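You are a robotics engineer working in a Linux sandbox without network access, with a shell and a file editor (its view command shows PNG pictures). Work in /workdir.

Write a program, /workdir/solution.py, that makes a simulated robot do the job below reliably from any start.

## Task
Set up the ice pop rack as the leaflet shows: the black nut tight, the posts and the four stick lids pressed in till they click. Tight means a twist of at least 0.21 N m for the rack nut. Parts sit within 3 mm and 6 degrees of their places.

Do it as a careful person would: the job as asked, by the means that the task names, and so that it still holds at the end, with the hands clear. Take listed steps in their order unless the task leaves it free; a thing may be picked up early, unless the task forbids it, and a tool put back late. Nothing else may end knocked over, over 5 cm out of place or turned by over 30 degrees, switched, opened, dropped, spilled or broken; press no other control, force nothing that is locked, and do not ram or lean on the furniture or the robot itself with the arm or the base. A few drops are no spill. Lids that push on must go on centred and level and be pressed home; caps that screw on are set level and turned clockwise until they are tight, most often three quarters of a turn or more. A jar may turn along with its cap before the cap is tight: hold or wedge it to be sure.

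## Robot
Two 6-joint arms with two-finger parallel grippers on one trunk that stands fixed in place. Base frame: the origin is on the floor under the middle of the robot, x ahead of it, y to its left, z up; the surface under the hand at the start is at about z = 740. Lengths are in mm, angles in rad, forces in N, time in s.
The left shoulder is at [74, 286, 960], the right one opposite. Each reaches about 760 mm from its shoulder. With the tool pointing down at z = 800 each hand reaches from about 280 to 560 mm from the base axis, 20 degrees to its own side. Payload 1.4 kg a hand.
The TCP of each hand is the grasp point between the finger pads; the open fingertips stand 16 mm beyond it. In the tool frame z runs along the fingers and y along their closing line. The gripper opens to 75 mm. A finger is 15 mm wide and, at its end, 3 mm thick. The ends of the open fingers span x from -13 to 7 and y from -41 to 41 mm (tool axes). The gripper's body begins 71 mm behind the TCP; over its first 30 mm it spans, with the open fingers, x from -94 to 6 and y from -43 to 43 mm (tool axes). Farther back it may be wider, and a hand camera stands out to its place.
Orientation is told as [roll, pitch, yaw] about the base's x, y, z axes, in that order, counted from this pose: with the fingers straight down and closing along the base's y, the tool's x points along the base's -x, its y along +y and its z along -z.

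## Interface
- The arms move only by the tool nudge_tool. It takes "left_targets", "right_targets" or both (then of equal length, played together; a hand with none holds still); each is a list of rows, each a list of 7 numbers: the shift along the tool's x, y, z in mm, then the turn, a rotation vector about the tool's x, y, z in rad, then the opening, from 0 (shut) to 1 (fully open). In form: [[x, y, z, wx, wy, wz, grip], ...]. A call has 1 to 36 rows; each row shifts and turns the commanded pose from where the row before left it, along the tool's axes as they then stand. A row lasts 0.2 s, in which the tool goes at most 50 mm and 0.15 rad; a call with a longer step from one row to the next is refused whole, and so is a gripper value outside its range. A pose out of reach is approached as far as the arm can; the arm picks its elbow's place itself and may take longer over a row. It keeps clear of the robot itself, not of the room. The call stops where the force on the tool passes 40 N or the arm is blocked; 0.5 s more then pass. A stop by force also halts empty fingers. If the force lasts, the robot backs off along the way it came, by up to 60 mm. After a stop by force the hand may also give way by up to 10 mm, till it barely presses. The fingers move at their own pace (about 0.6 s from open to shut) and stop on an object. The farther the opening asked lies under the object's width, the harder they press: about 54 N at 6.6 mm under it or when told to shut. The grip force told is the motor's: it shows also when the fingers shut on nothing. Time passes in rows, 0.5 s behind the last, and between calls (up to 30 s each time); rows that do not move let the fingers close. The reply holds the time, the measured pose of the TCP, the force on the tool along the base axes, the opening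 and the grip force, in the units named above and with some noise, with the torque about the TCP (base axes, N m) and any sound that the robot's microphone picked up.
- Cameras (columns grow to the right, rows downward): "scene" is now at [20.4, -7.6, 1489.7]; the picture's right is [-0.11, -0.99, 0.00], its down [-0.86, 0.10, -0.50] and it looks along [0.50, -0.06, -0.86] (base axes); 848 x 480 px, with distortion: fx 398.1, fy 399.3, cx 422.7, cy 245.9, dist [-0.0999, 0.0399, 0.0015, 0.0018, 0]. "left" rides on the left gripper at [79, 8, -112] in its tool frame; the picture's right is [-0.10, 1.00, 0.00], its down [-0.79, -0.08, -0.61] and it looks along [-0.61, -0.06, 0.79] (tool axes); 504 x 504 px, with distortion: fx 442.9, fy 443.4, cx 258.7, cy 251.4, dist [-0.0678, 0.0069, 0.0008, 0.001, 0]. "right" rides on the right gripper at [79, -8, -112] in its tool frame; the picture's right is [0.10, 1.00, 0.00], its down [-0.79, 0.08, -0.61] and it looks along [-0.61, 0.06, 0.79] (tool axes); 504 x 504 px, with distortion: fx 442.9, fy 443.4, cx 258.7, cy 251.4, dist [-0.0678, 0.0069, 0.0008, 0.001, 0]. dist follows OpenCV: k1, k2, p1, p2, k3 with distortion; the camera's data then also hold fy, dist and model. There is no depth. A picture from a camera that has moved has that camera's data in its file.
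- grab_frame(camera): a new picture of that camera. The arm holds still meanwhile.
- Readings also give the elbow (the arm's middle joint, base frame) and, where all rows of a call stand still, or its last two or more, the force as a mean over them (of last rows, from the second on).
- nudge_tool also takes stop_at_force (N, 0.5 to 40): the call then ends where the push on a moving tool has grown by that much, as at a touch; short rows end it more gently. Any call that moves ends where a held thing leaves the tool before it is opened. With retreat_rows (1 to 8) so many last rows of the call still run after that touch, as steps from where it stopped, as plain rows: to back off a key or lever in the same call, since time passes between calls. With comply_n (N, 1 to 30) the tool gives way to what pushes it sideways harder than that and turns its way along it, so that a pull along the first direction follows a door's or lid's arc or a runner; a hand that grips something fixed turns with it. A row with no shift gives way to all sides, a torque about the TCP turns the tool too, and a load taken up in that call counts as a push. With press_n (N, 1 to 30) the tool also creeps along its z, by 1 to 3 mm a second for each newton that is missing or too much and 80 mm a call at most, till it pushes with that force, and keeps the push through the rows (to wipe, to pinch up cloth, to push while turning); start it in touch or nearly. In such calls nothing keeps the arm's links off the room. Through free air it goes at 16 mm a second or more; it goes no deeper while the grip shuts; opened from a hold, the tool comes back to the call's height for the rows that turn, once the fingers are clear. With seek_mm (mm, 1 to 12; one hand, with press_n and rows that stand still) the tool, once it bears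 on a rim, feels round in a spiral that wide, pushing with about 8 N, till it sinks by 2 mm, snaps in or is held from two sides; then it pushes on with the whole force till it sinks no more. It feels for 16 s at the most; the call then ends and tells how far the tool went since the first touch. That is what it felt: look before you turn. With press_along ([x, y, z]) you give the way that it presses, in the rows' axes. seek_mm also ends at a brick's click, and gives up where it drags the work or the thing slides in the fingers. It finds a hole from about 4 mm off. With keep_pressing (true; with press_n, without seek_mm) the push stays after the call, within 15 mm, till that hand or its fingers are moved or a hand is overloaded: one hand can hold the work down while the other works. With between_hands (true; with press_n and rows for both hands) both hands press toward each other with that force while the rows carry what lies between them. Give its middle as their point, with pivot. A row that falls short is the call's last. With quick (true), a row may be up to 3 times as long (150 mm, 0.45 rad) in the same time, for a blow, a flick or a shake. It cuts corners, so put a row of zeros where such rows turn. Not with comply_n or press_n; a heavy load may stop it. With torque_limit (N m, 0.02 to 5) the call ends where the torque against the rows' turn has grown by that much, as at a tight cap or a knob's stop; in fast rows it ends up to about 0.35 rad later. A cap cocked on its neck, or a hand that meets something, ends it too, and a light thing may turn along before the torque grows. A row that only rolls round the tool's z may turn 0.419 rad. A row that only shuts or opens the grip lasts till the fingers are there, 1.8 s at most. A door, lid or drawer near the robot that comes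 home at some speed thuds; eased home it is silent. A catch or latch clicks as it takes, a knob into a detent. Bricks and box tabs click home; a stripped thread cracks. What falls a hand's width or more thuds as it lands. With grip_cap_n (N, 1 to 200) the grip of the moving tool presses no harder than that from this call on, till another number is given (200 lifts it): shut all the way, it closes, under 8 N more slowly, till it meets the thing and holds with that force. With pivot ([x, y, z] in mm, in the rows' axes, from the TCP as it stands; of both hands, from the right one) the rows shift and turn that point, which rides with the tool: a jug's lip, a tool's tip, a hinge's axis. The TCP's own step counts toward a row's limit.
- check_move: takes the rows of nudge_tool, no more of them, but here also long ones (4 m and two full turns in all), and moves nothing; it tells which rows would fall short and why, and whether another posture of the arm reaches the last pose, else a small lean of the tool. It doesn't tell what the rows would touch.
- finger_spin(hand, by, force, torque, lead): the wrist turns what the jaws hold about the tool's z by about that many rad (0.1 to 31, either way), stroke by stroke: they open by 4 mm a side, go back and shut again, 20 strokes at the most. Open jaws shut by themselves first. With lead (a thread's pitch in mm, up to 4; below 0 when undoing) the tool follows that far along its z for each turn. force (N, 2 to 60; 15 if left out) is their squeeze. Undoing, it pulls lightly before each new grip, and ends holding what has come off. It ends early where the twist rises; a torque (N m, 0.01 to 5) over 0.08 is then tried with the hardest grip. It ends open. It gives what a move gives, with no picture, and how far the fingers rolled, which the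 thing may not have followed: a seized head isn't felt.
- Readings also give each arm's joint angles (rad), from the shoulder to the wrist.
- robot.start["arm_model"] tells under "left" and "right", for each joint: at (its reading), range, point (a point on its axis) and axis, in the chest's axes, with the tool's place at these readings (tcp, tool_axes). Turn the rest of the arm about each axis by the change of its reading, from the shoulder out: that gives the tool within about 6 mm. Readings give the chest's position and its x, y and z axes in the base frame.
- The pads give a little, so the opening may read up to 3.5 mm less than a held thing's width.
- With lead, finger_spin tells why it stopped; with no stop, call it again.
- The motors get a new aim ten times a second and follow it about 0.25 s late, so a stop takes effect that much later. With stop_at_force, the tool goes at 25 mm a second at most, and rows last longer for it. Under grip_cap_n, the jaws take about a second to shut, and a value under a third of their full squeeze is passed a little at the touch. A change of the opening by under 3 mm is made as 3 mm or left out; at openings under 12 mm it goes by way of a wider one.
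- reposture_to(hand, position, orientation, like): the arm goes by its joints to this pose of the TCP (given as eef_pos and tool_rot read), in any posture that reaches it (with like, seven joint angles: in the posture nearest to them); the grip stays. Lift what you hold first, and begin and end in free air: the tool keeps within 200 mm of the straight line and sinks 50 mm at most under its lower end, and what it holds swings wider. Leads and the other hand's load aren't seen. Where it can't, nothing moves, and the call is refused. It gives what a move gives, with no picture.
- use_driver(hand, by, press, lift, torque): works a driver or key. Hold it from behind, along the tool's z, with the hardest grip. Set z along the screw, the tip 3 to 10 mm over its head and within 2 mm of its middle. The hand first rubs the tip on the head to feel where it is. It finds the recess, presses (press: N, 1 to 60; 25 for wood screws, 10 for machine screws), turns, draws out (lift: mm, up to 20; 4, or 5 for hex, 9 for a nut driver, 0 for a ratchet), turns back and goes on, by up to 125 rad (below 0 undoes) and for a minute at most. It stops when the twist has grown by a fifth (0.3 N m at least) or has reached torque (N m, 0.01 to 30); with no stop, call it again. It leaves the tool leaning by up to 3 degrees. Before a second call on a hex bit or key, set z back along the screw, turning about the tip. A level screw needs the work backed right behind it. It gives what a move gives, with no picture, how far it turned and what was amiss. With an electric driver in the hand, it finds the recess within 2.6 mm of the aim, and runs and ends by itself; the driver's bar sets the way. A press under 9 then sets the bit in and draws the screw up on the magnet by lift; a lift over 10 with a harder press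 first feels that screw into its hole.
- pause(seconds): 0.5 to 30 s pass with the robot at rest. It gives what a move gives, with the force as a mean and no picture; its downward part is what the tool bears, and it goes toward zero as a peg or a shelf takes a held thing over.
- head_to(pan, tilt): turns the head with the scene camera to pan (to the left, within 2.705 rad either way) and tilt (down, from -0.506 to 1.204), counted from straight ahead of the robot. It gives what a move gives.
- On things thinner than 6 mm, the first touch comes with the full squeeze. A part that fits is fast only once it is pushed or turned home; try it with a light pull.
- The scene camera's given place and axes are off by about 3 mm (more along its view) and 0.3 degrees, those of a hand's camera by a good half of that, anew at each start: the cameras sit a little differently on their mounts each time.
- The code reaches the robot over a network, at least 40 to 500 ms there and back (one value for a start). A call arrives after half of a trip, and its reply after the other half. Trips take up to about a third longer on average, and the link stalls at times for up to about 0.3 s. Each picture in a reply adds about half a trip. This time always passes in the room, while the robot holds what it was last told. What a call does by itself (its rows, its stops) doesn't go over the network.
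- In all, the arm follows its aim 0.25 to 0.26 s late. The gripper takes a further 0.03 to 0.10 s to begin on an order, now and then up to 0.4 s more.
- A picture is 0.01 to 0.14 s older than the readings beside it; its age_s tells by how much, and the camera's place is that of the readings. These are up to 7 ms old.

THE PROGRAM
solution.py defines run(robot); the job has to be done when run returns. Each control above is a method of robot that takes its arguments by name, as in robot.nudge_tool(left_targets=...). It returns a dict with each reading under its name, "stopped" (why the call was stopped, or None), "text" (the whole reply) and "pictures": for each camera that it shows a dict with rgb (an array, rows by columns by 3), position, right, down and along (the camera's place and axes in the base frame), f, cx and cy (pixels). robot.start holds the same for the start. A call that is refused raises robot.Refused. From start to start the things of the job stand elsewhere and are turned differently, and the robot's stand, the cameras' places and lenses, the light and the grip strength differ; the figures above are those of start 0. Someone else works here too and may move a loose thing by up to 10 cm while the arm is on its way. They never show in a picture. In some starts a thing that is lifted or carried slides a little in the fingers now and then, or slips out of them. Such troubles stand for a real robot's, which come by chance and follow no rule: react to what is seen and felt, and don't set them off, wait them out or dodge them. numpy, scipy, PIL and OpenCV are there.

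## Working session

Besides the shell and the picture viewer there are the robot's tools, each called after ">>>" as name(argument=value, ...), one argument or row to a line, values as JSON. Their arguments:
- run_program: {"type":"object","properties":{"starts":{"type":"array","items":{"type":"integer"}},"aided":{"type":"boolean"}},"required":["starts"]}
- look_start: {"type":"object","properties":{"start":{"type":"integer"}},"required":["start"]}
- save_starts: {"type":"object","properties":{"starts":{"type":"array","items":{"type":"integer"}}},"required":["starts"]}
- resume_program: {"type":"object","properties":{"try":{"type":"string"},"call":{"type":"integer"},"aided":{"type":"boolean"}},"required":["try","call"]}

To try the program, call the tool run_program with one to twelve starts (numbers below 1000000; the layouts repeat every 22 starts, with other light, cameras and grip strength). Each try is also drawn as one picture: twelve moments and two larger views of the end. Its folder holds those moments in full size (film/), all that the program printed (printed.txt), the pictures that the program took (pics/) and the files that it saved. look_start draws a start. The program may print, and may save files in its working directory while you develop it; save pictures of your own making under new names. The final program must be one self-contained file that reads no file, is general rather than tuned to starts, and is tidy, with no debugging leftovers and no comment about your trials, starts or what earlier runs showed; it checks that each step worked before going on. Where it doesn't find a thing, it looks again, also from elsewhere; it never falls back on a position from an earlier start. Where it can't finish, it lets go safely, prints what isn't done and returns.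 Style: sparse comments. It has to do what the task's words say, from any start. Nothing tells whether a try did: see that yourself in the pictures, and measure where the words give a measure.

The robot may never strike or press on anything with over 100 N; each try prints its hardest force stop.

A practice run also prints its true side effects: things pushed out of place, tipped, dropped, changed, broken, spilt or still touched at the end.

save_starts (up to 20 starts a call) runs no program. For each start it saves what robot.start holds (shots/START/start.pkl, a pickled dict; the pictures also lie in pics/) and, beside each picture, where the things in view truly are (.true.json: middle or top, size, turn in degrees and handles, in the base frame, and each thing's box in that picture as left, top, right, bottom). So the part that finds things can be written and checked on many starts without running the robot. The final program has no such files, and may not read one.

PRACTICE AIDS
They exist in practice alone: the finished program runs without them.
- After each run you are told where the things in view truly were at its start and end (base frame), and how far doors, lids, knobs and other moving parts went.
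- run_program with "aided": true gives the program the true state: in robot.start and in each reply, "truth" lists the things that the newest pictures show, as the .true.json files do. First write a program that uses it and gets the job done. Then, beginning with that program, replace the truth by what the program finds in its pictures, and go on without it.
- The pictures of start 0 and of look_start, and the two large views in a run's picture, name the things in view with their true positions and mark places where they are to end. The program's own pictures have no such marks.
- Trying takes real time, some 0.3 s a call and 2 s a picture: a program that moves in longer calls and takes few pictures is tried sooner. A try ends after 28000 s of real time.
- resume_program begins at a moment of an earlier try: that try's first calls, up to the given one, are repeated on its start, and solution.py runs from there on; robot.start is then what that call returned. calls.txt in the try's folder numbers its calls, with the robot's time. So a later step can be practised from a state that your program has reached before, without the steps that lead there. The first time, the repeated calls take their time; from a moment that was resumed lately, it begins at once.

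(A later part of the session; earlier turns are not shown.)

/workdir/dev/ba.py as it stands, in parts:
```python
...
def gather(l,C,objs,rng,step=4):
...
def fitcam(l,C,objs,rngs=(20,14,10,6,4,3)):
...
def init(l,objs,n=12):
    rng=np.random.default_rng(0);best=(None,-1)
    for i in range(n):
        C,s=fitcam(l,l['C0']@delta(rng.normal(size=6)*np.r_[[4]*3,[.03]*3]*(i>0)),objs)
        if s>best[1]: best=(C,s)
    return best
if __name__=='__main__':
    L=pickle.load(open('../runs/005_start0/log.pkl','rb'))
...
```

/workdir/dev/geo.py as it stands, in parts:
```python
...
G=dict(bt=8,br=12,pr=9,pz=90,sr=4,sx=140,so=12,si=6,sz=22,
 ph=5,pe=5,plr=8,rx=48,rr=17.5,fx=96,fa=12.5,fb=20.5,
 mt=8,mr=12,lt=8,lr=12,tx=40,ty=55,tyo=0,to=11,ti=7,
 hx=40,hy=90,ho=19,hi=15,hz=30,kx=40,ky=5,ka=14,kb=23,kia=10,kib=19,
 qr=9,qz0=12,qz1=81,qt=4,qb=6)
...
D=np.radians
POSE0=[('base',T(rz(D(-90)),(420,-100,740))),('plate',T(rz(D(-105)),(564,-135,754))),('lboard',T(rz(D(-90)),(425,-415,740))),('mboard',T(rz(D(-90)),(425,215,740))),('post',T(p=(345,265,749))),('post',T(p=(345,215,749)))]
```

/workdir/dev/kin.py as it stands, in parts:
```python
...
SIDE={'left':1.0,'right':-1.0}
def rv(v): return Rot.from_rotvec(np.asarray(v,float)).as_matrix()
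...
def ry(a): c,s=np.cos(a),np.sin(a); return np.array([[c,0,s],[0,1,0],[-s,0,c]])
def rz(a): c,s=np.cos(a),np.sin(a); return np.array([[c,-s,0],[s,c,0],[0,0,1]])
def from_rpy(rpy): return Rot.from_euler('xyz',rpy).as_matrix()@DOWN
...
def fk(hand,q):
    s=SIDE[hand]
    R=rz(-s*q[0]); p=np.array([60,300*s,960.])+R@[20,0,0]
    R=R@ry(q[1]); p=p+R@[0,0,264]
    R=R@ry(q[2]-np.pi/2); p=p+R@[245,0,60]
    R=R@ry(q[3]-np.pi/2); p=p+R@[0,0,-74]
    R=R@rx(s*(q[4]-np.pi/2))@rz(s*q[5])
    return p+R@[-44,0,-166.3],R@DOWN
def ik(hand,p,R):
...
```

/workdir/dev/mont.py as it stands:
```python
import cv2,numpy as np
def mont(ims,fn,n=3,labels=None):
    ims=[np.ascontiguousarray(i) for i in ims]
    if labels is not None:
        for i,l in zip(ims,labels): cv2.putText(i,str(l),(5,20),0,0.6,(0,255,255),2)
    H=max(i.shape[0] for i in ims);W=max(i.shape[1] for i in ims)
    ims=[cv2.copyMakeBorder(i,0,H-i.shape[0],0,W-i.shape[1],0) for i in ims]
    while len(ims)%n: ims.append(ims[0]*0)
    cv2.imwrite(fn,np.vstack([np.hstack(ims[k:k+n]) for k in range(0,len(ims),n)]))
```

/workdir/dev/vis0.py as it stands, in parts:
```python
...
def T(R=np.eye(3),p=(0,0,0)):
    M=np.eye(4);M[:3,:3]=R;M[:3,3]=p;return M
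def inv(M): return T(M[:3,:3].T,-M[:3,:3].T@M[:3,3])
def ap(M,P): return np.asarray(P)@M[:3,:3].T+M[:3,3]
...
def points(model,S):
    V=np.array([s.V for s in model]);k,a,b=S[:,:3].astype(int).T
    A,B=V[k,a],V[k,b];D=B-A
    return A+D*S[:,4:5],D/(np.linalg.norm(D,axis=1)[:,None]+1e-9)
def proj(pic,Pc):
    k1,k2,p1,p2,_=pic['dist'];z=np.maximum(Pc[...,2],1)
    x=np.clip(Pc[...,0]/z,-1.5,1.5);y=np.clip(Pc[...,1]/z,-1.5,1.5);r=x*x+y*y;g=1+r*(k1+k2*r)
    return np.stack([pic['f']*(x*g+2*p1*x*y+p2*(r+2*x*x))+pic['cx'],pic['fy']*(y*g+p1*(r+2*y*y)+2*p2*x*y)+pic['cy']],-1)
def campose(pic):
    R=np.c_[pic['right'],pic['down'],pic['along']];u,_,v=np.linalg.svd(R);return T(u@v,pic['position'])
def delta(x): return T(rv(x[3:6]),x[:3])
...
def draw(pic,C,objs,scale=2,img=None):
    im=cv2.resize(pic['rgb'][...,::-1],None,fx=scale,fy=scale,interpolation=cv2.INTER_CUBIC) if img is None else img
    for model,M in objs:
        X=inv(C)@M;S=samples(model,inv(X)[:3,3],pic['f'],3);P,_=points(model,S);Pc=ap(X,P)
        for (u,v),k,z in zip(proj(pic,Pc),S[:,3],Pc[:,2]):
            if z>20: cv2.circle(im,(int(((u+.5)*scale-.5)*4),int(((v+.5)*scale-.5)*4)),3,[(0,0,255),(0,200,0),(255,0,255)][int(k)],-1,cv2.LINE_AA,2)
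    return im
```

View /workdir/dev/a.png

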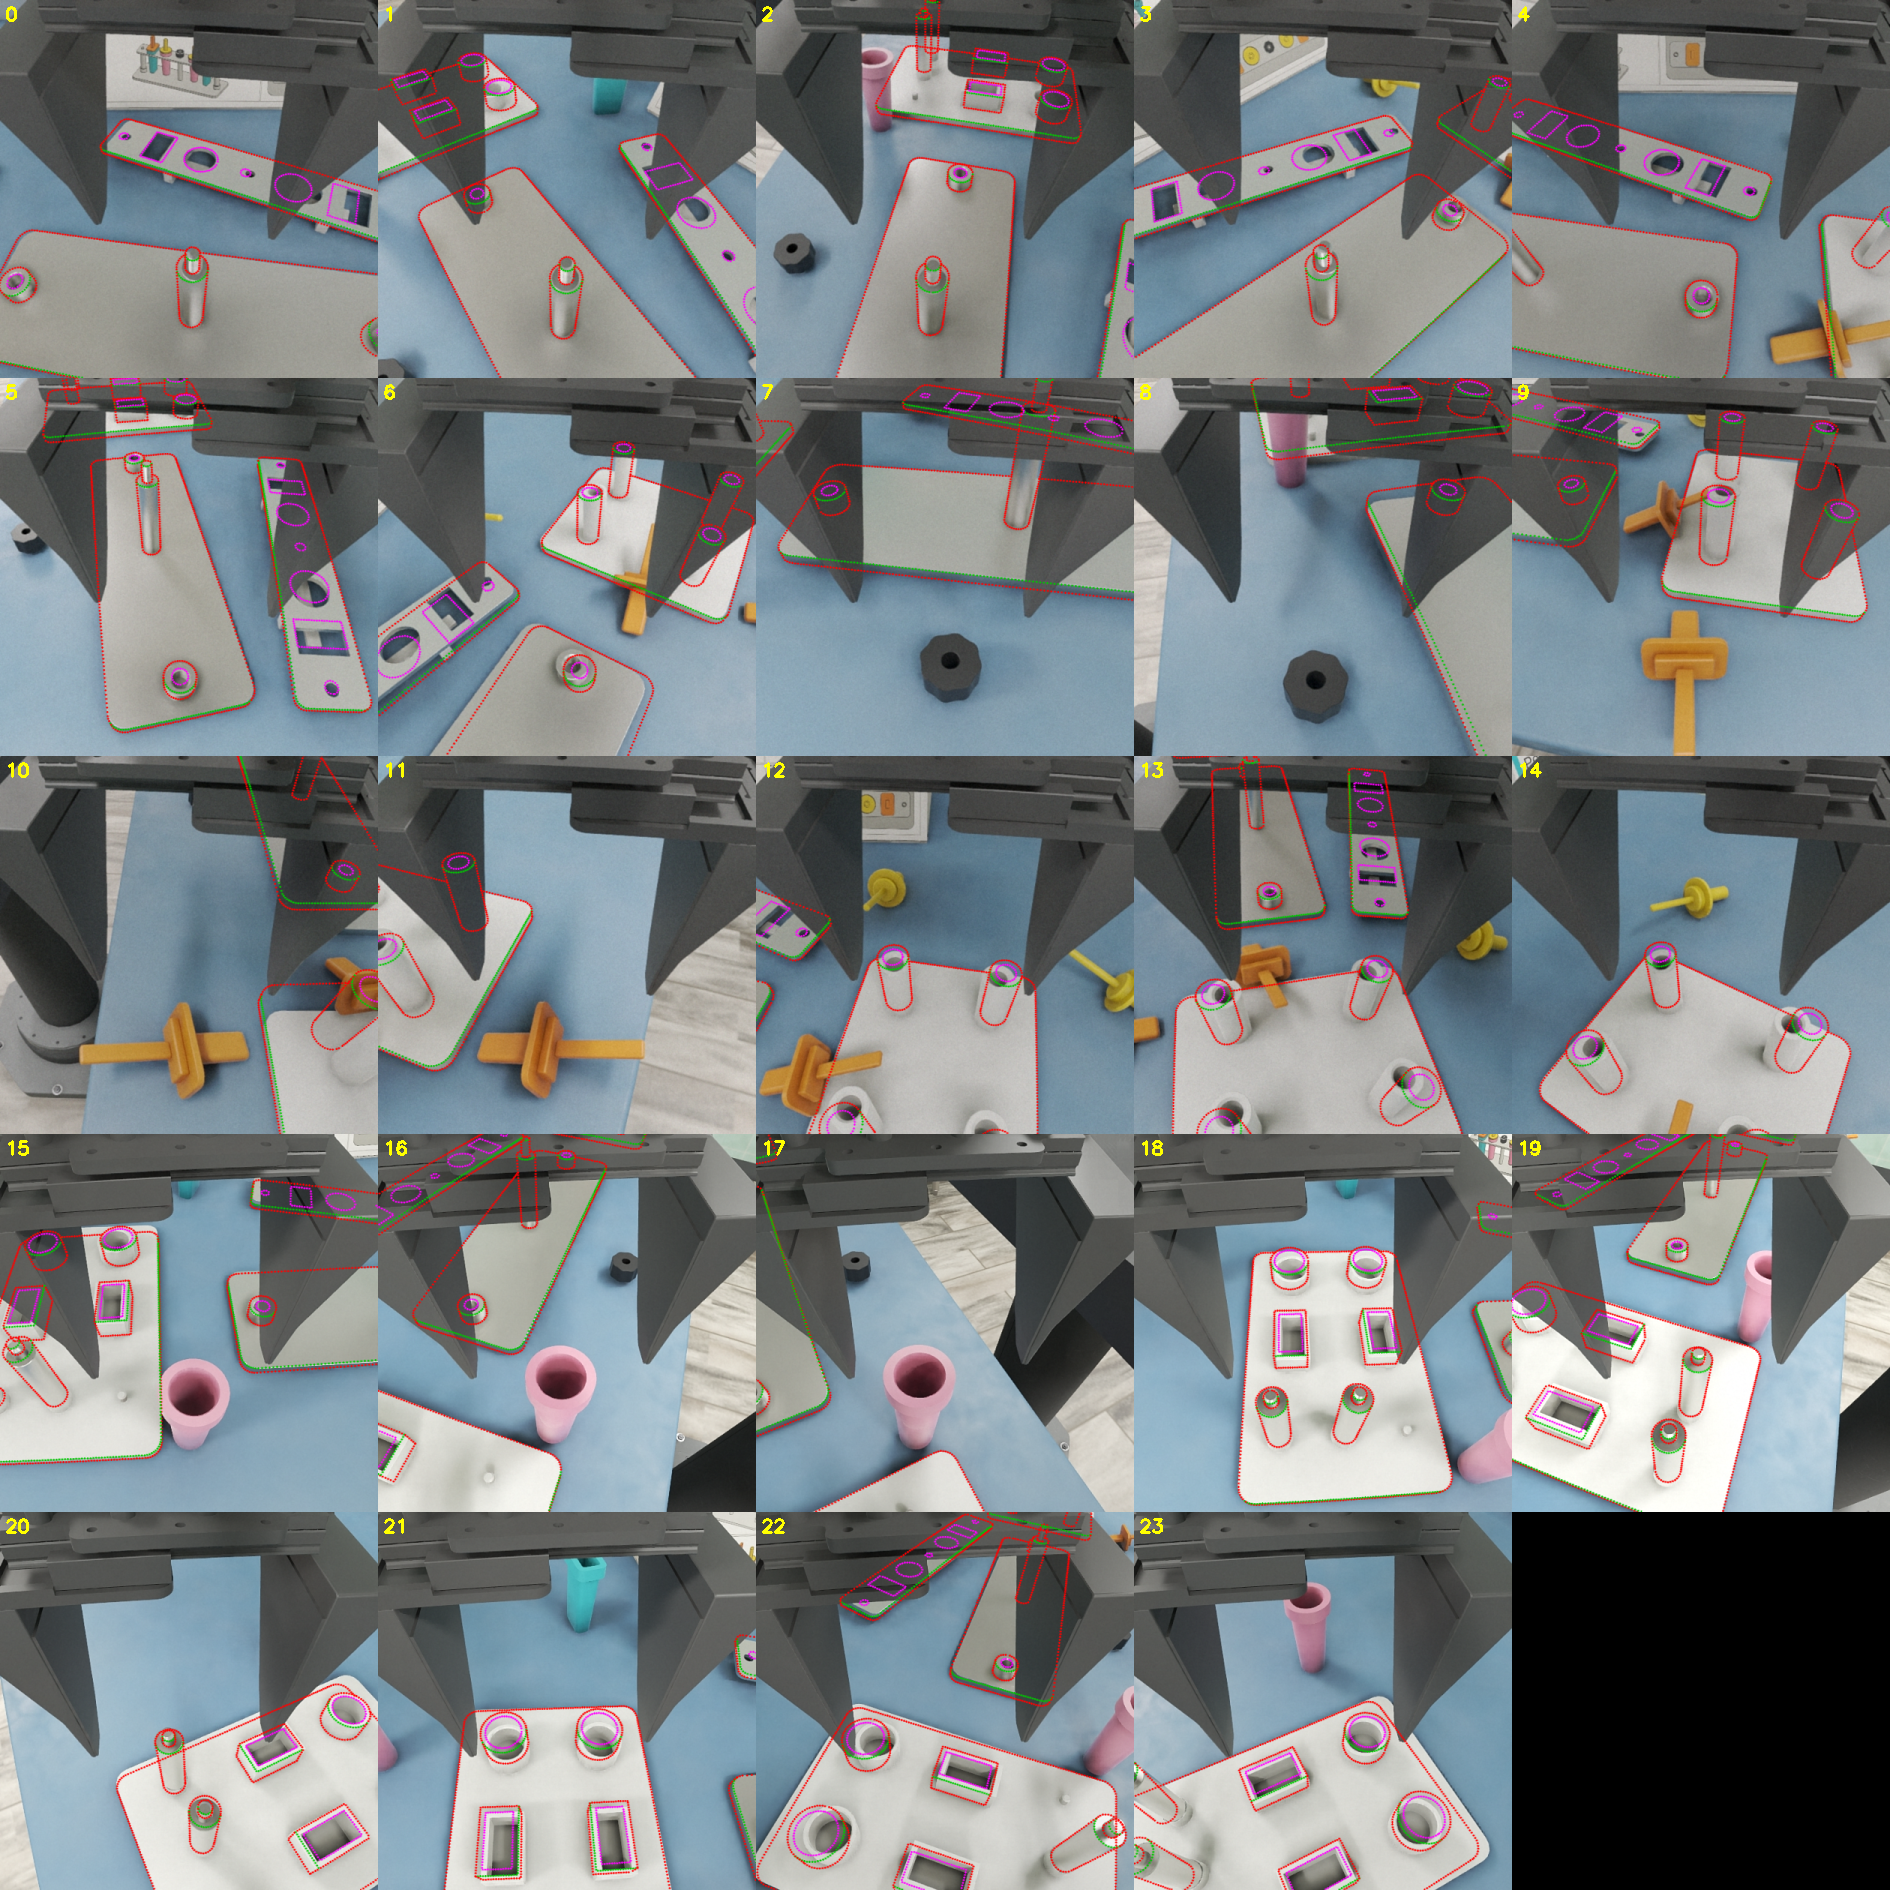

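```bash
cd /workdir/dev; cat >> geo.py <<'EOF'
G.update(rx=52,fx=102,fa=12.5,fb=20.5,tx=36,ty=50,hy=85,ky=0,
 mr0=12,mr1=16.5,mz=77,mi=14, na0=8,nb0=16,nr0=3,na1=12,nb1=20,nr2=4,nia=9,nib=17,
 nutr=14.3,nuth=4,
 rh=6,z3=20,z2=16,z1=9,rp=13.5,rs=3.5,
 fha=3.5,fhb=9,fhr=1.5,ffr=6,fpa=8.5,fpb=16.5,fpr=2,fsa=2,fsb=5,y3=20,y2=16,y1=9)
_m=models
def models(g):
    M=_m(g);S=Solid
    M['rmold']=[S(0,g['mz'],g['mr0'],g['mr1']),S(g['mz'],88,20),S(g['mz'],88,g['mi'],hole=True)]
    M['fmold']=[S(0,g['mz'],(g['na0'],g['nb0'],g['nr0']),(g['na1'],g['nb1'],g['nr0'])),S(g['mz'],88,(15,23,g['nr2'])),S(g['mz'],88,(g['nia'],g['nib'],1),hole=True)]
    M['nut']=[S(0,22,g['nutr']),S(0,22,g['nuth'],hole=True)]
    M['rlid']=[S(g['z3'],50,g['rh']),S(g['z2'],g['z3'],21),S(g['z1'],g['z2'],g['rp']),S(-50,g['z1'],g['rs'])]
    M['flid']=[S(g['y3'],50,(g['fha'],g['fhb'],g['fhr'])),S(g['y2'],g['y3'],(16,25,g['ffr'])),S(g['y1'],g['y2'],(g['fpa'],g['fpb'],g['fpr'])),S(-50,g['y1'],(g['fsa'],g['fsb'],1))]
    return M
POSE0+=[('rmold',T(p=(316,114,740))),('rmold',T(p=(506,364,740))),('fmold',T(rz(D(-115)),(623,93,740))),('nut',T(p=(300,-69,740))),
 ('flid',T(rz(D(10))@ry(D(107)),(268,-371,758))),('flid',T(rz(D(90))@ry(D(115)),(403,-340,766))),('rlid',T(rz(D(-15))@ry(D(110)),(596,-332,763))),('rlid',T(rz(D(-125))@ry(D(110)),(514,-555,763)))]
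EOF
cat > ba2.py <<'EOF'
from ba import *
import sys
def ba(L,g,poses,rngs,free):
    keys=list(g);ng=len(keys);no=len(poses);N=ng+6*no+6*len(L)
    g0=dict(g)
    for rng in rngs:
        M=models(g);Mp={k:models({**g,k:g[k]+1e-3}) for k in keys}
        dep={n:[k for k in keys if any(np.abs(a.V-b.V).max()>1e-9 for a,b in zip(M[n],Mp[k][n]))] for n in M}
        H=np.zeros((N,N));b=np.zeros(N);sc=[]
        for vi,l in enumerate(L):
            C=l['C'];pic=l['pic'];rs=[]
            for o in gather(l,C,[(M[n],P) for n,P in poses],rng):
                n,P=poses[o['k']]
                f=lambda C,P,pts:((proj(pic,ap(inv(C)@P,pts))-o['uv'])*o['n']).sum(1)
                r=f(C,P,o['P']);cols=[];idx=[]
                for k in dep[n]: cols.append((f(C,P,points(Mp[k][n],o['S'])[0])-r)/1e-3);idx.append(keys.index(k))
                for j,e in enumerate(np.eye(6)*1e-4):
                    cols.append((f(C,P@delta(e),o['P'])-r)/1e-4);idx.append(ng+6*o['k']+j)
                    cols.append((f(C@delta(e),P,o['P'])-r)/1e-4);idx.append(ng+6*no+6*vi+j)
                J=np.array(cols).T;s=max(rng/4,.6);w=o['w']/(1+(r/s)**2)/s**2/5
                H[np.ix_(idx,idx)]+=J.T@(J*w[:,None]);b[idx]+=J.T@(w*r);rs.append(o['w']*np.exp(-r*r/2))
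            sc.append(np.concatenate(rs).mean())
            E=inv(l.get('Cp',l['C0']))@C;e=np.r_[E[:3,3],Rot.from_matrix(E[:3,:3]).as_rotvec()];pi=1/(np.r_[[8.]*3,[.06]*3] if 'Cp' not in l else np.r_[[2.]*3,[.01]*3])**2
            i=np.arange(6)+ng+6*no+6*vi;H[i,i]+=pi;b[i]+=pi*e
        for i,k in enumerate(keys): H[i,i]+=1/9 if free else 1e6;b[i]+=(g[k]-g0[k])/9
        for k,(n,P) in enumerate(poses):
            E=inv(POSE0[k][1])@P;e=np.r_[E[:3,3],Rot.from_matrix(E[:3,:3]).as_rotvec()]
            s={'base':[.01]*3+[1e-4]*3,'rlid':[.4]*3+[.3,.3,1e-3],'flid':[.4]*3+[.01]*3}.get(n,[.3,.3,.3 if n in('post','plate') else .01,1e-4,1e-4,.005])
            pi=1/np.array(s)**2;i=np.arange(6)+ng+6*k;H[i,i]+=pi;b[i]+=pi*e
        x=-np.linalg.solve(H,b)
        for i,k in enumerate(keys): g[k]=g[k]+x[i]
        for k in ('fhr','fpr','nr0'): g[k]=max(g[k],.3)
        poses=[(n,P@delta(x[ng+6*k:ng+6*k+6])) for k,(n,P) in enumerate(poses)]
        for vi,l in enumerate(L): l['C']=l['C']@delta(x[ng+6*no+6*vi:][:6])
        print(rng,np.round(sc,2))
    return g,poses
if __name__=='__main__':
    L=pickle.load(open('L0.pkl','rb'));g=dict(G);poses=list(POSE0)
    M=models(g);objs=[(M[n],P) for n,P in poses]
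    for i,l in enumerate(L):
        c=[fitcam(l,l['C'],objs,(10,6,4,3))]
        if c[0][1]<0.55: c.append(init(l,objs,6))
        l['C']=max(c,key=lambda a:a[1])[0]
    g,poses=ba(L,g,poses,[10,10,8,8,6,6,5,4,4,3,3,3,2,2,2],True)
    print({k:round(float(v),1) for k,v in g.items()})
    pickle.dump((L,g,poses),open('L1.pkl','wb'))
    M=models(g);objs=[(M[n],P) for n,P in poses]
    ims=[draw(l['pic'],l['C'],objs,1)[::-1,::-1] for l in L]
    mont([cv2.resize(i,None,fx=.75,fy=.75,interpolation=cv2.INTER_AREA) for i in ims],'a.png',5,range(24))
EOF
time python3 ba2.py | tail -3
```

```text
2 [0.84 0.8  0.81 0.79 0.69 0.8  0.79 0.72 0.62 0.51 0.41 0.69 0.55 0.66 0.68 0.74 0.77 0.82 0.76 0.72 0.77 0.78 0.79 0.79]
2 [0.84 0.8  0.81 0.79 0.7  0.81 0.79 0.72 0.62 0.52 0.41 0.68 0.56 0.66 0.68 0.74 0.77 0.81 0.77 0.72 0.77 0.78 0.79 0.79]
{'bt': 7.6, 'br': 14.4, 'pr': 7.6, 'pz': 89.1, 'sr': 3.9, 'sx': 142.0, 'so': 12.0, 'si': 6.2, 'sz': 21.1, 'ph': 4.5, 'pe': 4.9, 'plr': 8.7, 'rx': 54.0, 'rr': 16.5, 'fx': 103.0, 'fa': 11.5, 'fb': 20.4, 'mt': 7.6, 'mr': 12.4, 'lt': 7.8, 'lr': 12.1, 'tx': 36.0, 'ty': 47.9, 'tyo': -0.0, 'to': 11.0, 'ti': 6.3, 'hx': 39.1, 'hy': 79.3, 'ho': 16.0, 'hi': 16.0, 'hz': 29.6, 'kx': 38.0, 'ky': -0.1, 'ka': 13.9, 'kb': 22.9, 'kia': 10.0, 'kib': 19.0, 'qr': 8.8, 'qz0': 9.4, 'qz1': 78.5, 'qt': 4.5, 'qb': 6.0, 'mr0': 12.3, 'mr1': 16.6, 'mz': 75.8, 'mi': 14.3, 'na0': 7.8, 'nb0': 16.3, 'nr0': 3.5, 'na1': 11.4, 'nb1': 19.6, 'nr2': 4.0, 'nia': 9.0, 'nib': 17.0, 'nutr': 14.4, 'nuth': 4.3, 'rh': 6.6, 'z3': 10.2, 'z2': 10.1, 'z1': 8.0, 'rp': 11.5, 'rs': 2.0, 'fha': 3.2, 'fhb': 9.1, 'fhr': 1.7, 'ffr': 8.6, 'fpa': 10.7, 'fpb': 16.5, 'fpr': 1.9, 'fsa': 1.1, 'fsb': 5.2, 'y3': 15.3, 'y2': 12.9, 'y1': 8.5}
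real	1m22.552s
user	1m21.658s
sys	0m0.966s
```

View /workdir/dev/a.png

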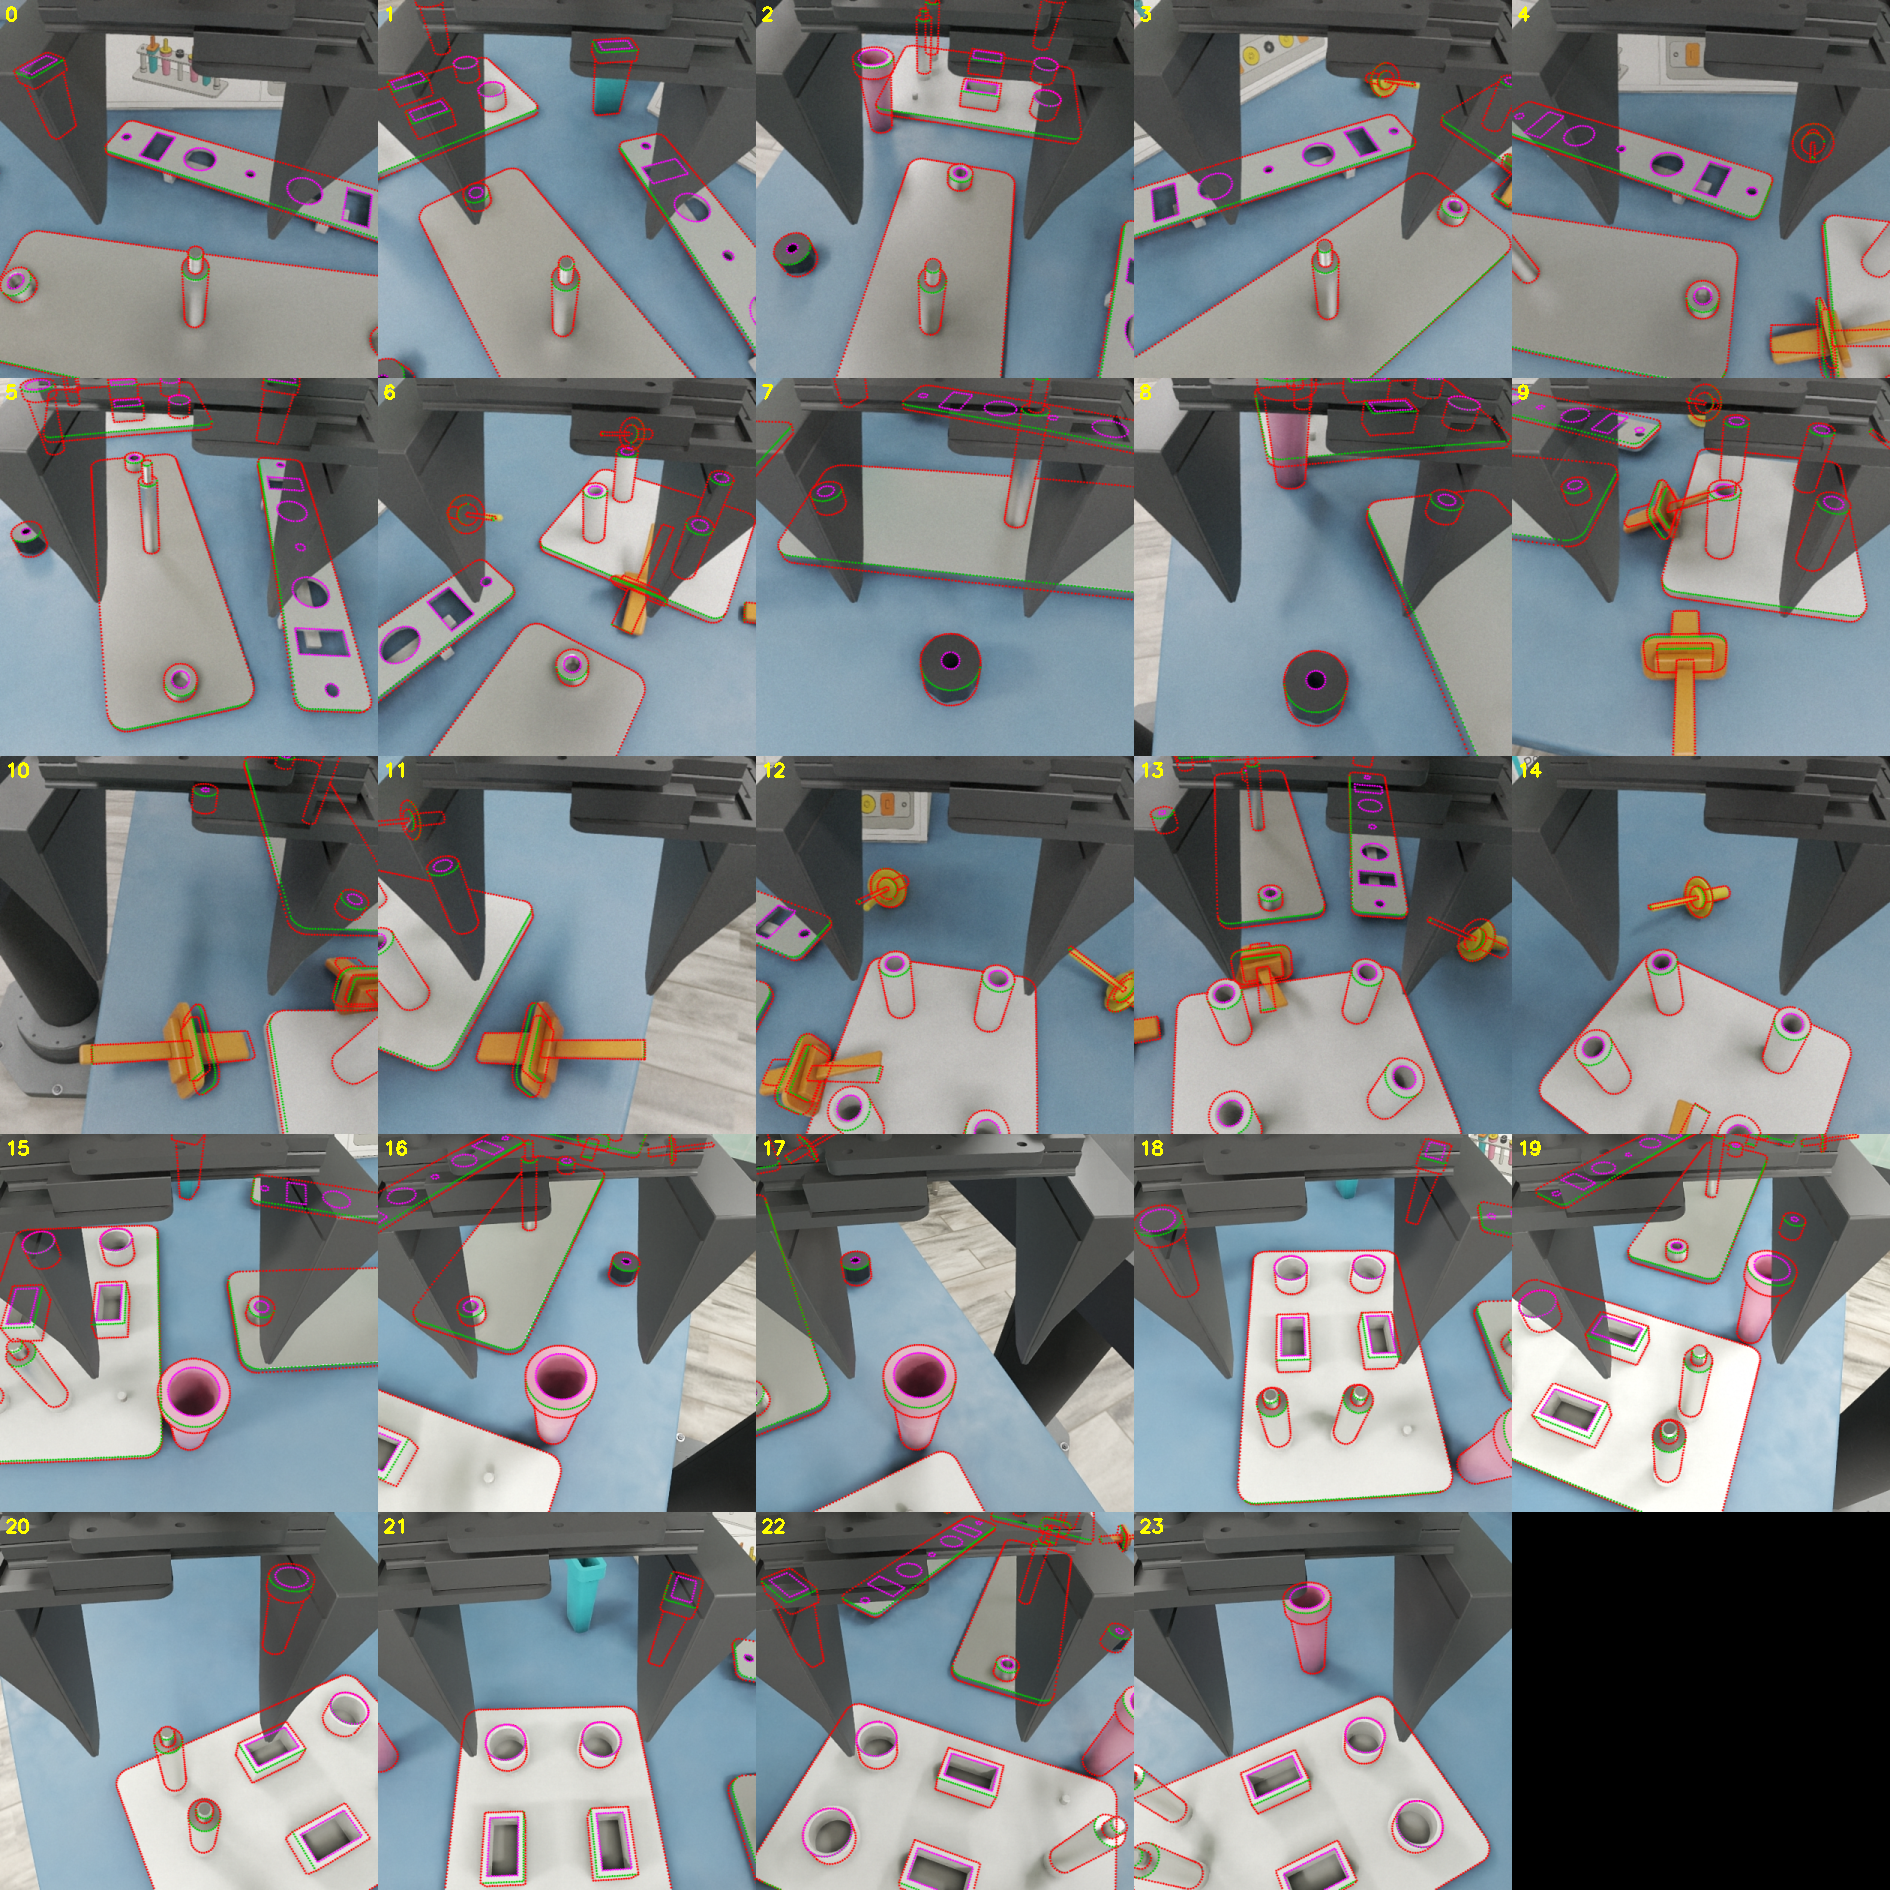

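```bash
cd /workdir/dev; cat > armfit.py <<'EOF'
from ba import *
L,g,poses=pickle.load(open('L1.pkl','rb'))
np.set_printoptions(precision=2,suppress=True,linewidth=190)
for s in range(6):
    d=pickle.load(open(f'../shots/{s}/start.pkl','rb'))
    for h in SIDE:
        m=d['arm_model'][h];X=inv(T(np.array(m['tool_axes']).T,np.array(m['tcp'])+[0,0,960]))@campose(d['pictures'][h]);print(s,h,X[:3,3],np.round(X[:3,:3].ravel(),4).tolist())
for i,l in enumerate(L):
    h=l['hand'];q=np.delete(l['q'],2);Tr=T(*fk(h,q)[::-1]);X=inv(Tr)@l['C0'];Tt=l['C']@inv(X)
    print(i,h[0],q,'dq deg',np.degrees(ik(h,Tt[:3,3],Tt[:3,:3])-q),'dp',Tt[:3,3]-Tr[:3,3],'dr',np.degrees(Rot.from_matrix(Tt[:3,:3]@Tr[:3,:3].T).as_rotvec()))
EOF
python3 armfit.py
```

```text
0 left [  79.58    7.73 -113.19] [-0.0978, -0.7869, -0.6093, 0.9952, -0.0777, -0.0595, -0.0006, -0.6122, 0.7907]
0 right [  79.18   -7.78 -112.6 ] [0.097, -0.7867, -0.6096, 0.9953, 0.0762, 0.06, -0.0008, -0.6126, 0.7904]
1 left [  78.24    7.53 -113.11] [-0.096, -0.7864, -0.6102, 0.9954, -0.075, -0.06, 0.0014, -0.6132, 0.79]
1 right [  78.57   -7.97 -112.65] [0.0988, -0.7863, -0.6099, 0.9951, 0.079, 0.0594, 0.0015, -0.6128, 0.7902]
2 left [  79.79    7.4  -112.99] [-0.0982, -0.7876, -0.6083, 0.9952, -0.0787, -0.0588, -0.0015, -0.6112, 0.7915]
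2 right [  79.22   -7.76 -112.79] [0.0969, -0.7877, -0.6084, 0.9953, 0.0757, 0.0604, -0.0016, -0.6114, 0.7914]
3 left [  78.38    7.61 -113.18] [-0.0965, -0.787, -0.6094, 0.9953, -0.0765, -0.0589, -0.0003, -0.6122, 0.7907]
3 right [  78.43   -7.97 -112.75] [0.0982, -0.7865, -0.6098, 0.9952, 0.0772, 0.0607, -0.0006, -0.6128, 0.7902]
4 left [  78.7     7.33 -112.78] [-0.0972, -0.7868, -0.6095, 0.9953, -0.0781, -0.0579, -0.0021, -0.6122, 0.7907]
4 right [  78.92   -7.92 -112.69] [0.0976, -0.787, -0.6092, 0.9953, 0.0758, 0.0615, -0.0022, -0.6122, 0.7907]
5 left [  79.79    7.96 -113.14] [-0.0987, -0.7878, -0.608, 0.9951, -0.0786, -0.0596, -0.0008, -0.6108, 0.7917]
5 right [  79.41   -7.42 -112.7 ] [0.0962, -0.7881, -0.6079, 0.9954, 0.0754, 0.0598, -0.0013, -0.6109, 0.7918]
0 r [0.46 0.75 1.15 1.24 1.57 0.46] dq deg [ 1.   -2.94  4.53 -4.47 -0.1  -2.94] dp [-2.49  4.83  0.27] dr [ 1.33 -2.57  3.94]
1 r [ 0.53  0.76  1.13  1.25  1.57 -0.27] dq deg [ 0.84 -2.81  4.5  -4.51 -0.08 -2.97] dp [-0.01  4.77 -0.5 ] dr [ 1.45 -2.42  3.81]
2 r [ 0.59  0.68  1.28  1.19  1.57 -1.  ] dq deg [ 0.86 -2.19  3.33 -3.74 -0.02 -3.02] dp [1.02 6.87 0.37] dr [ 1.46 -2.17  3.88]
3 r [0.41 0.64 1.33 1.17 1.57 1.2 ] dq deg [ 0.86 -2.67  3.88 -4.18 -0.06 -2.95] dp [-3.27  4.51  1.27] dr [ 1.19 -2.72  3.81]
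4 r [0.15 0.54 1.53 1.08 1.57 0.15] dq deg [ 0.44 -3.12  4.26 -4.12 -0.27 -3.25] dp [-1.81  0.73  0.14] dr [ 0.67 -2.91  3.69]
5 r [ 0.24  0.48  1.61  1.06  1.57 -0.95] dq deg [ 0.44 -2.71  3.53 -3.66 -0.35 -3.37] dp [1.47 2.79 0.85] dr [ 0.97 -2.68  3.82]
6 r [0.07 0.44 1.67 1.03 1.57 1.27] dq deg [ 0.63 -3.03  3.87 -4.09 -0.17 -3.23] dp [-3.34  3.39  1.75] dr [ 0.34 -3.24  3.87]
7 r [0.65 0.6  1.78 0.76 1.57 0.66] dq deg [ 1.35 -1.95  2.66 -3.41  0.05 -2.44] dp [-3.71  5.44  0.9 ] dr [ 1.57 -2.2   3.79]
8 r [ 0.84  0.64  1.72  0.78  1.57 -0.36] dq deg [ 1.24 -1.57  2.52 -3.66  0.05 -2.68] dp [-1.26  7.03 -0.95] dr [ 1.95 -1.88  3.92]
9 r [-0.27  0.18  2.26  0.7   1.57 -0.27] dq deg [-0.28 -1.52  0.58 -0.11 -0.39 -4.02] dp [-0.   -3.06  3.74] dr [ 0.06 -1.11  3.74]
10 r [-0.08 -0.01  2.48  0.68  1.57 -1.48] dq deg [-0.24 -4.61  1.92  0.18  0.16 -4.  ] dp [-0.97 -1.43  8.82] dr [-0.46 -2.47  3.76]
11 r [-0.52  0.11  2.35  0.69  1.57  0.88] dq deg [-0.63 -3.41  3.24 -3.07 -0.86 -4.39] dp [-4.31 -0.02  1.01] dr [-0.98 -3.2   3.79]
12 r [-0.27  0.64  1.37  1.13  1.57 -0.28] dq deg [-0.4  -3.14  4.47 -4.05 -0.76 -4.08] dp [-1.62 -3.11  0.75] dr [-0.12 -2.82  3.71]
13 r [-0.19  0.5   1.59  1.04  1.57 -1.39] dq deg [-0.38 -2.89  3.83 -3.74 -0.7  -4.21] dp [ 1.47 -1.28  1.69] dr [ 0.04 -2.89  3.85]
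14 r [-0.39  0.59  1.46  1.09  1.57  0.81] dq deg [-0.4  -2.99  4.22 -4.09 -0.81 -4.06] dp [-3.68 -1.22  1.2 ] dr [-0.45 -2.92  3.68]
15 l [0.56 0.37 1.78 0.98 1.57 0.56] dq deg [-2.56  2.62 -3.21  4.14 -2.68 -0.42] dp [1.86 6.52 1.8 ] dr [-0.52  4.42  2.21]
16 l [ 0.7   0.37  1.78  0.99  1.57 -0.5 ] dq deg [-3.    2.18 -2.44  3.8  -2.77 -0.66] dp [ 0.91 10.5  -0.8 ] dr [-0.    4.48  2.42]
17 l [ 0.76  0.28  1.9   0.96  1.57 -1.24] dq deg [-3.35  1.95 -1.91  3.59 -2.77 -0.99] dp [ 0.71 13.16 -3.25] dr [0.31 4.55 2.45]
18 l [0.18 0.29 1.85 1.   1.57 0.18] dq deg [-1.94  3.19 -4.    4.26 -2.84  0.36] dp [1.39 1.2  2.31] dr [-2.23  3.87  2.39]
19 l [ 0.33  0.24  1.93  0.98  1.57 -0.87] dq deg [-2.19  2.82 -3.24  3.91 -2.89 -0.02] dp [-1.66  3.24 -0.84] dr [-1.71  4.19  2.27]
20 l [0.07 0.17 2.   0.97 1.57 1.26] dq deg [-1.76  3.46 -3.91  4.12 -2.98  0.41] dp [2.84 0.04 2.37] dr [-2.78  3.82  2.26]
21 l [0.19 0.7  1.23 1.21 1.57 0.2 ] dq deg [-1.55  3.82 -6.22  5.84 -2.78  0.68] dp [0.59 2.22 2.24] dr [-2.09  3.89  2.3 ]
22 l [ 0.3   0.64  1.34  1.17  1.57 -0.89] dq deg [-1.83  3.37 -5.14  5.4  -2.89  0.35] dp [-1.76  4.77 -1.07] dr [-1.74  4.29  2.3 ]
23 l [0.11 0.57 1.46 1.12 1.57 1.3 ] dq deg [-1.59  3.61 -5.42  5.48 -2.83  0.59] dp [2.05 2.51 2.  ] dr [-2.45  3.93  2.27]
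```

```bash
cd /workdir
cat > dev/mot0.py <<'EOF'
import pickle
def T(R=np.eye(3),p=(0,0,0)):
    M=np.eye(4);M[:3,:3]=R;M[:3,3]=p;return M
def inv(M): return T(M[:3,:3].T,-M[:3,:3].T@M[:3,3])
def ap(M,P): return np.asarray(P)@M[:3,:3].T+M[:3,3]
def log3(R): return Rot.from_matrix(R).as_rotvec()
def FK(h,q): return T(*fk(h,q)[::-1])
def IK(h,M): return ik(h,M[:3,3],M[:3,:3])
GP=np.array([[x,y,z] for y in(-43,43) for x,z in((7,16),(-13,16),(-94,-71),(6,-71),(100,-95),(100,-135),(-94,-160),(-80,-260),(0,-260))])
class Dev:
    def __init__(s,robot): s.rb=robot;s.r=robot.start;s.g={'left':1.,'right':1.};s.log=[]
    def pose(s,h): return T(from_rpy(s.r[h+'_tool_rot']),s.r[h+'_eef_pos'])
    def q(s,h): return np.delete(s.r[h+'_joint angles'],2)
    def nudge(s,h,rows,**k):
        s.r=s.rb.nudge_tool(**{h+'_targets':[[float(v) for v in r] for r in rows]},**k)
        if s.r['stopped']: print('STOP',s.r['stopped'])
        return s.r
    def follow(s,h,Ms,**k):
        rows=[];A=s.pose(h)
        for B in Ms:
            X=inv(A)@B;rows.append([*X[:3,3],*log3(X[:3,:3]),s.g[h]]);A=B
        for i in range(0,len(rows),36): s.nudge(h,rows[i:i+36],**k)
    def line(s,h,B,step=30,**k):
        A=s.pose(h);w=log3(A[:3,:3].T@B[:3,:3]);d=B[:3,3]-A[:3,3]
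        n=max(1,int(np.ceil(max(np.linalg.norm(d)/step,np.linalg.norm(w)/.12))))
        s.follow(h,[T(A[:3,:3]@rv(w*t),A[:3,3]+d*t) for t in np.arange(1,n+1)/n],**k)
    def jpath(s,h,qa,qb):
        n=max(2,int(np.abs(qb-qa).max()/.1))
        while True:
            Ms=[FK(h,qa+(qb-qa)*t) for t in np.arange(n+1)/n]
            if all(np.linalg.norm((X:=inv(a)@b)[:3,3])<42 and np.linalg.norm(log3(X[:3,:3]))<.135 for a,b in zip(Ms,Ms[1:])): return Ms[1:]
            n+=2
    def joint(s,h,q): s.follow(h,s.jpath(h,s.q(h),q))
    def grip(s,h,g,**k): s.g[h]=g;s.nudge(h,[[0,0,0,0,0,0,g]],**k)
    def shot(s,h,tag='',**k):
        r=s.rb.grab_frame(camera=h)
        s.log.append(dict(tag=tag,hand=h,r={a:b for a,b in s.r.items() if a not in('pictures','truth')},q=s.r[h+'_joint angles'],pic=r['pictures'][h],truth=r.get('truth'),**k))
        return r
    def save(s): pickle.dump(s.log,open('log.pkl','wb'))
    def say(s,h,tag=''):
        r=s.r;print(tag,r['time'],r[h+'_eef_pos'],r[h+'_tool_rot'],'F',r[h+'_ft_force'],'Tq',r[h+'_torque'],'w',r[h+'_grip_width'],r[h+'_grasp_force'],{k:v for k,v in r.items() if not k.startswith(('left','right','chest','head','time','text','pict','truth')) and v})
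PARK={'left':np.array([-.9,-.2,2.,1.3,1.57,0]),'right':np.array([-.9,-.2,2.,1.3,1.57,0])}
np.set_printoptions(precision=2,suppress=True,linewidth=170)
EOF
cat > dev/exp3.py <<'EOF'
def run(robot):
    d=Dev(robot);rng=np.random.default_rng(1)
    tr={t['name']:np.array(t['centre']) for t in robot.start['truth']}
    for h in SIDE: d.joint(h,PARK[h])
    def safe(M):
        P=ap(M,GP);return P[:,2].min()>868 and P[:,0].max()<tr['rack base'][0]+250 and P[:,0].min()>150
    for h in SIDE:
        n=0
        while n<22:
            q=rng.uniform([-.5,-.2,.6,-.9,.7,-1.9],[1.1,1.2,2.6,1.5,2.45,1.9]);M=FK(h,q)
            C=M@T(p=[79,0,-112]);a=M[:3,:3]@[-.45,0,.89]
            if a[2]>-.45: continue
            dist=(750-C[2,3])/a[2];hit=C[:3,3]+a*dist
            cs=[tr['rack base']+[20,y,0] for y in(-110,0,110)]+[tr['mold board'],tr['lid board']]
            if dist>400 or min(np.linalg.norm((hit-c)[:2]) for c in cs)>45: continue
            path=d.jpath(h,d.q(h),q)
            if not safe(M) or not all(ap(m,GP)[:,2].min()>866 and ap(m,GP)[:,0].max()<tr['rack base'][0]+255 for m in path): continue
            d.g[h]=[1,1,1,1,.75,.5,.25,0][n%8] if n<8 else 1
            qa=d.q(h);d.follow(h,path);e=inv(M)@d.pose(h)
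            print(h,n,'err',M[:3,:3]@e[:3,3],np.degrees(log3(e[:3,:3])),'dq',np.degrees(d.q(h)-q),d.r[h+'_ft_force'])
            d.shot(h,'cal',qa=qa);n+=1
        d.joint(h,np.r_[d.q(h)[0],PARK[h][1:]]);d.joint(h,PARK[h])
    d.save()
EOF
cat > dev/mk.sh <<'EOF'
cd /workdir; sed '/^if __name__/,$d' dev/kin.py > solution.py; cat dev/mot0.py $1 >> solution.py; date
EOF
sh dev/mk.sh dev/exp3.py
```

```text
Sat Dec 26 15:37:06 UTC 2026
```

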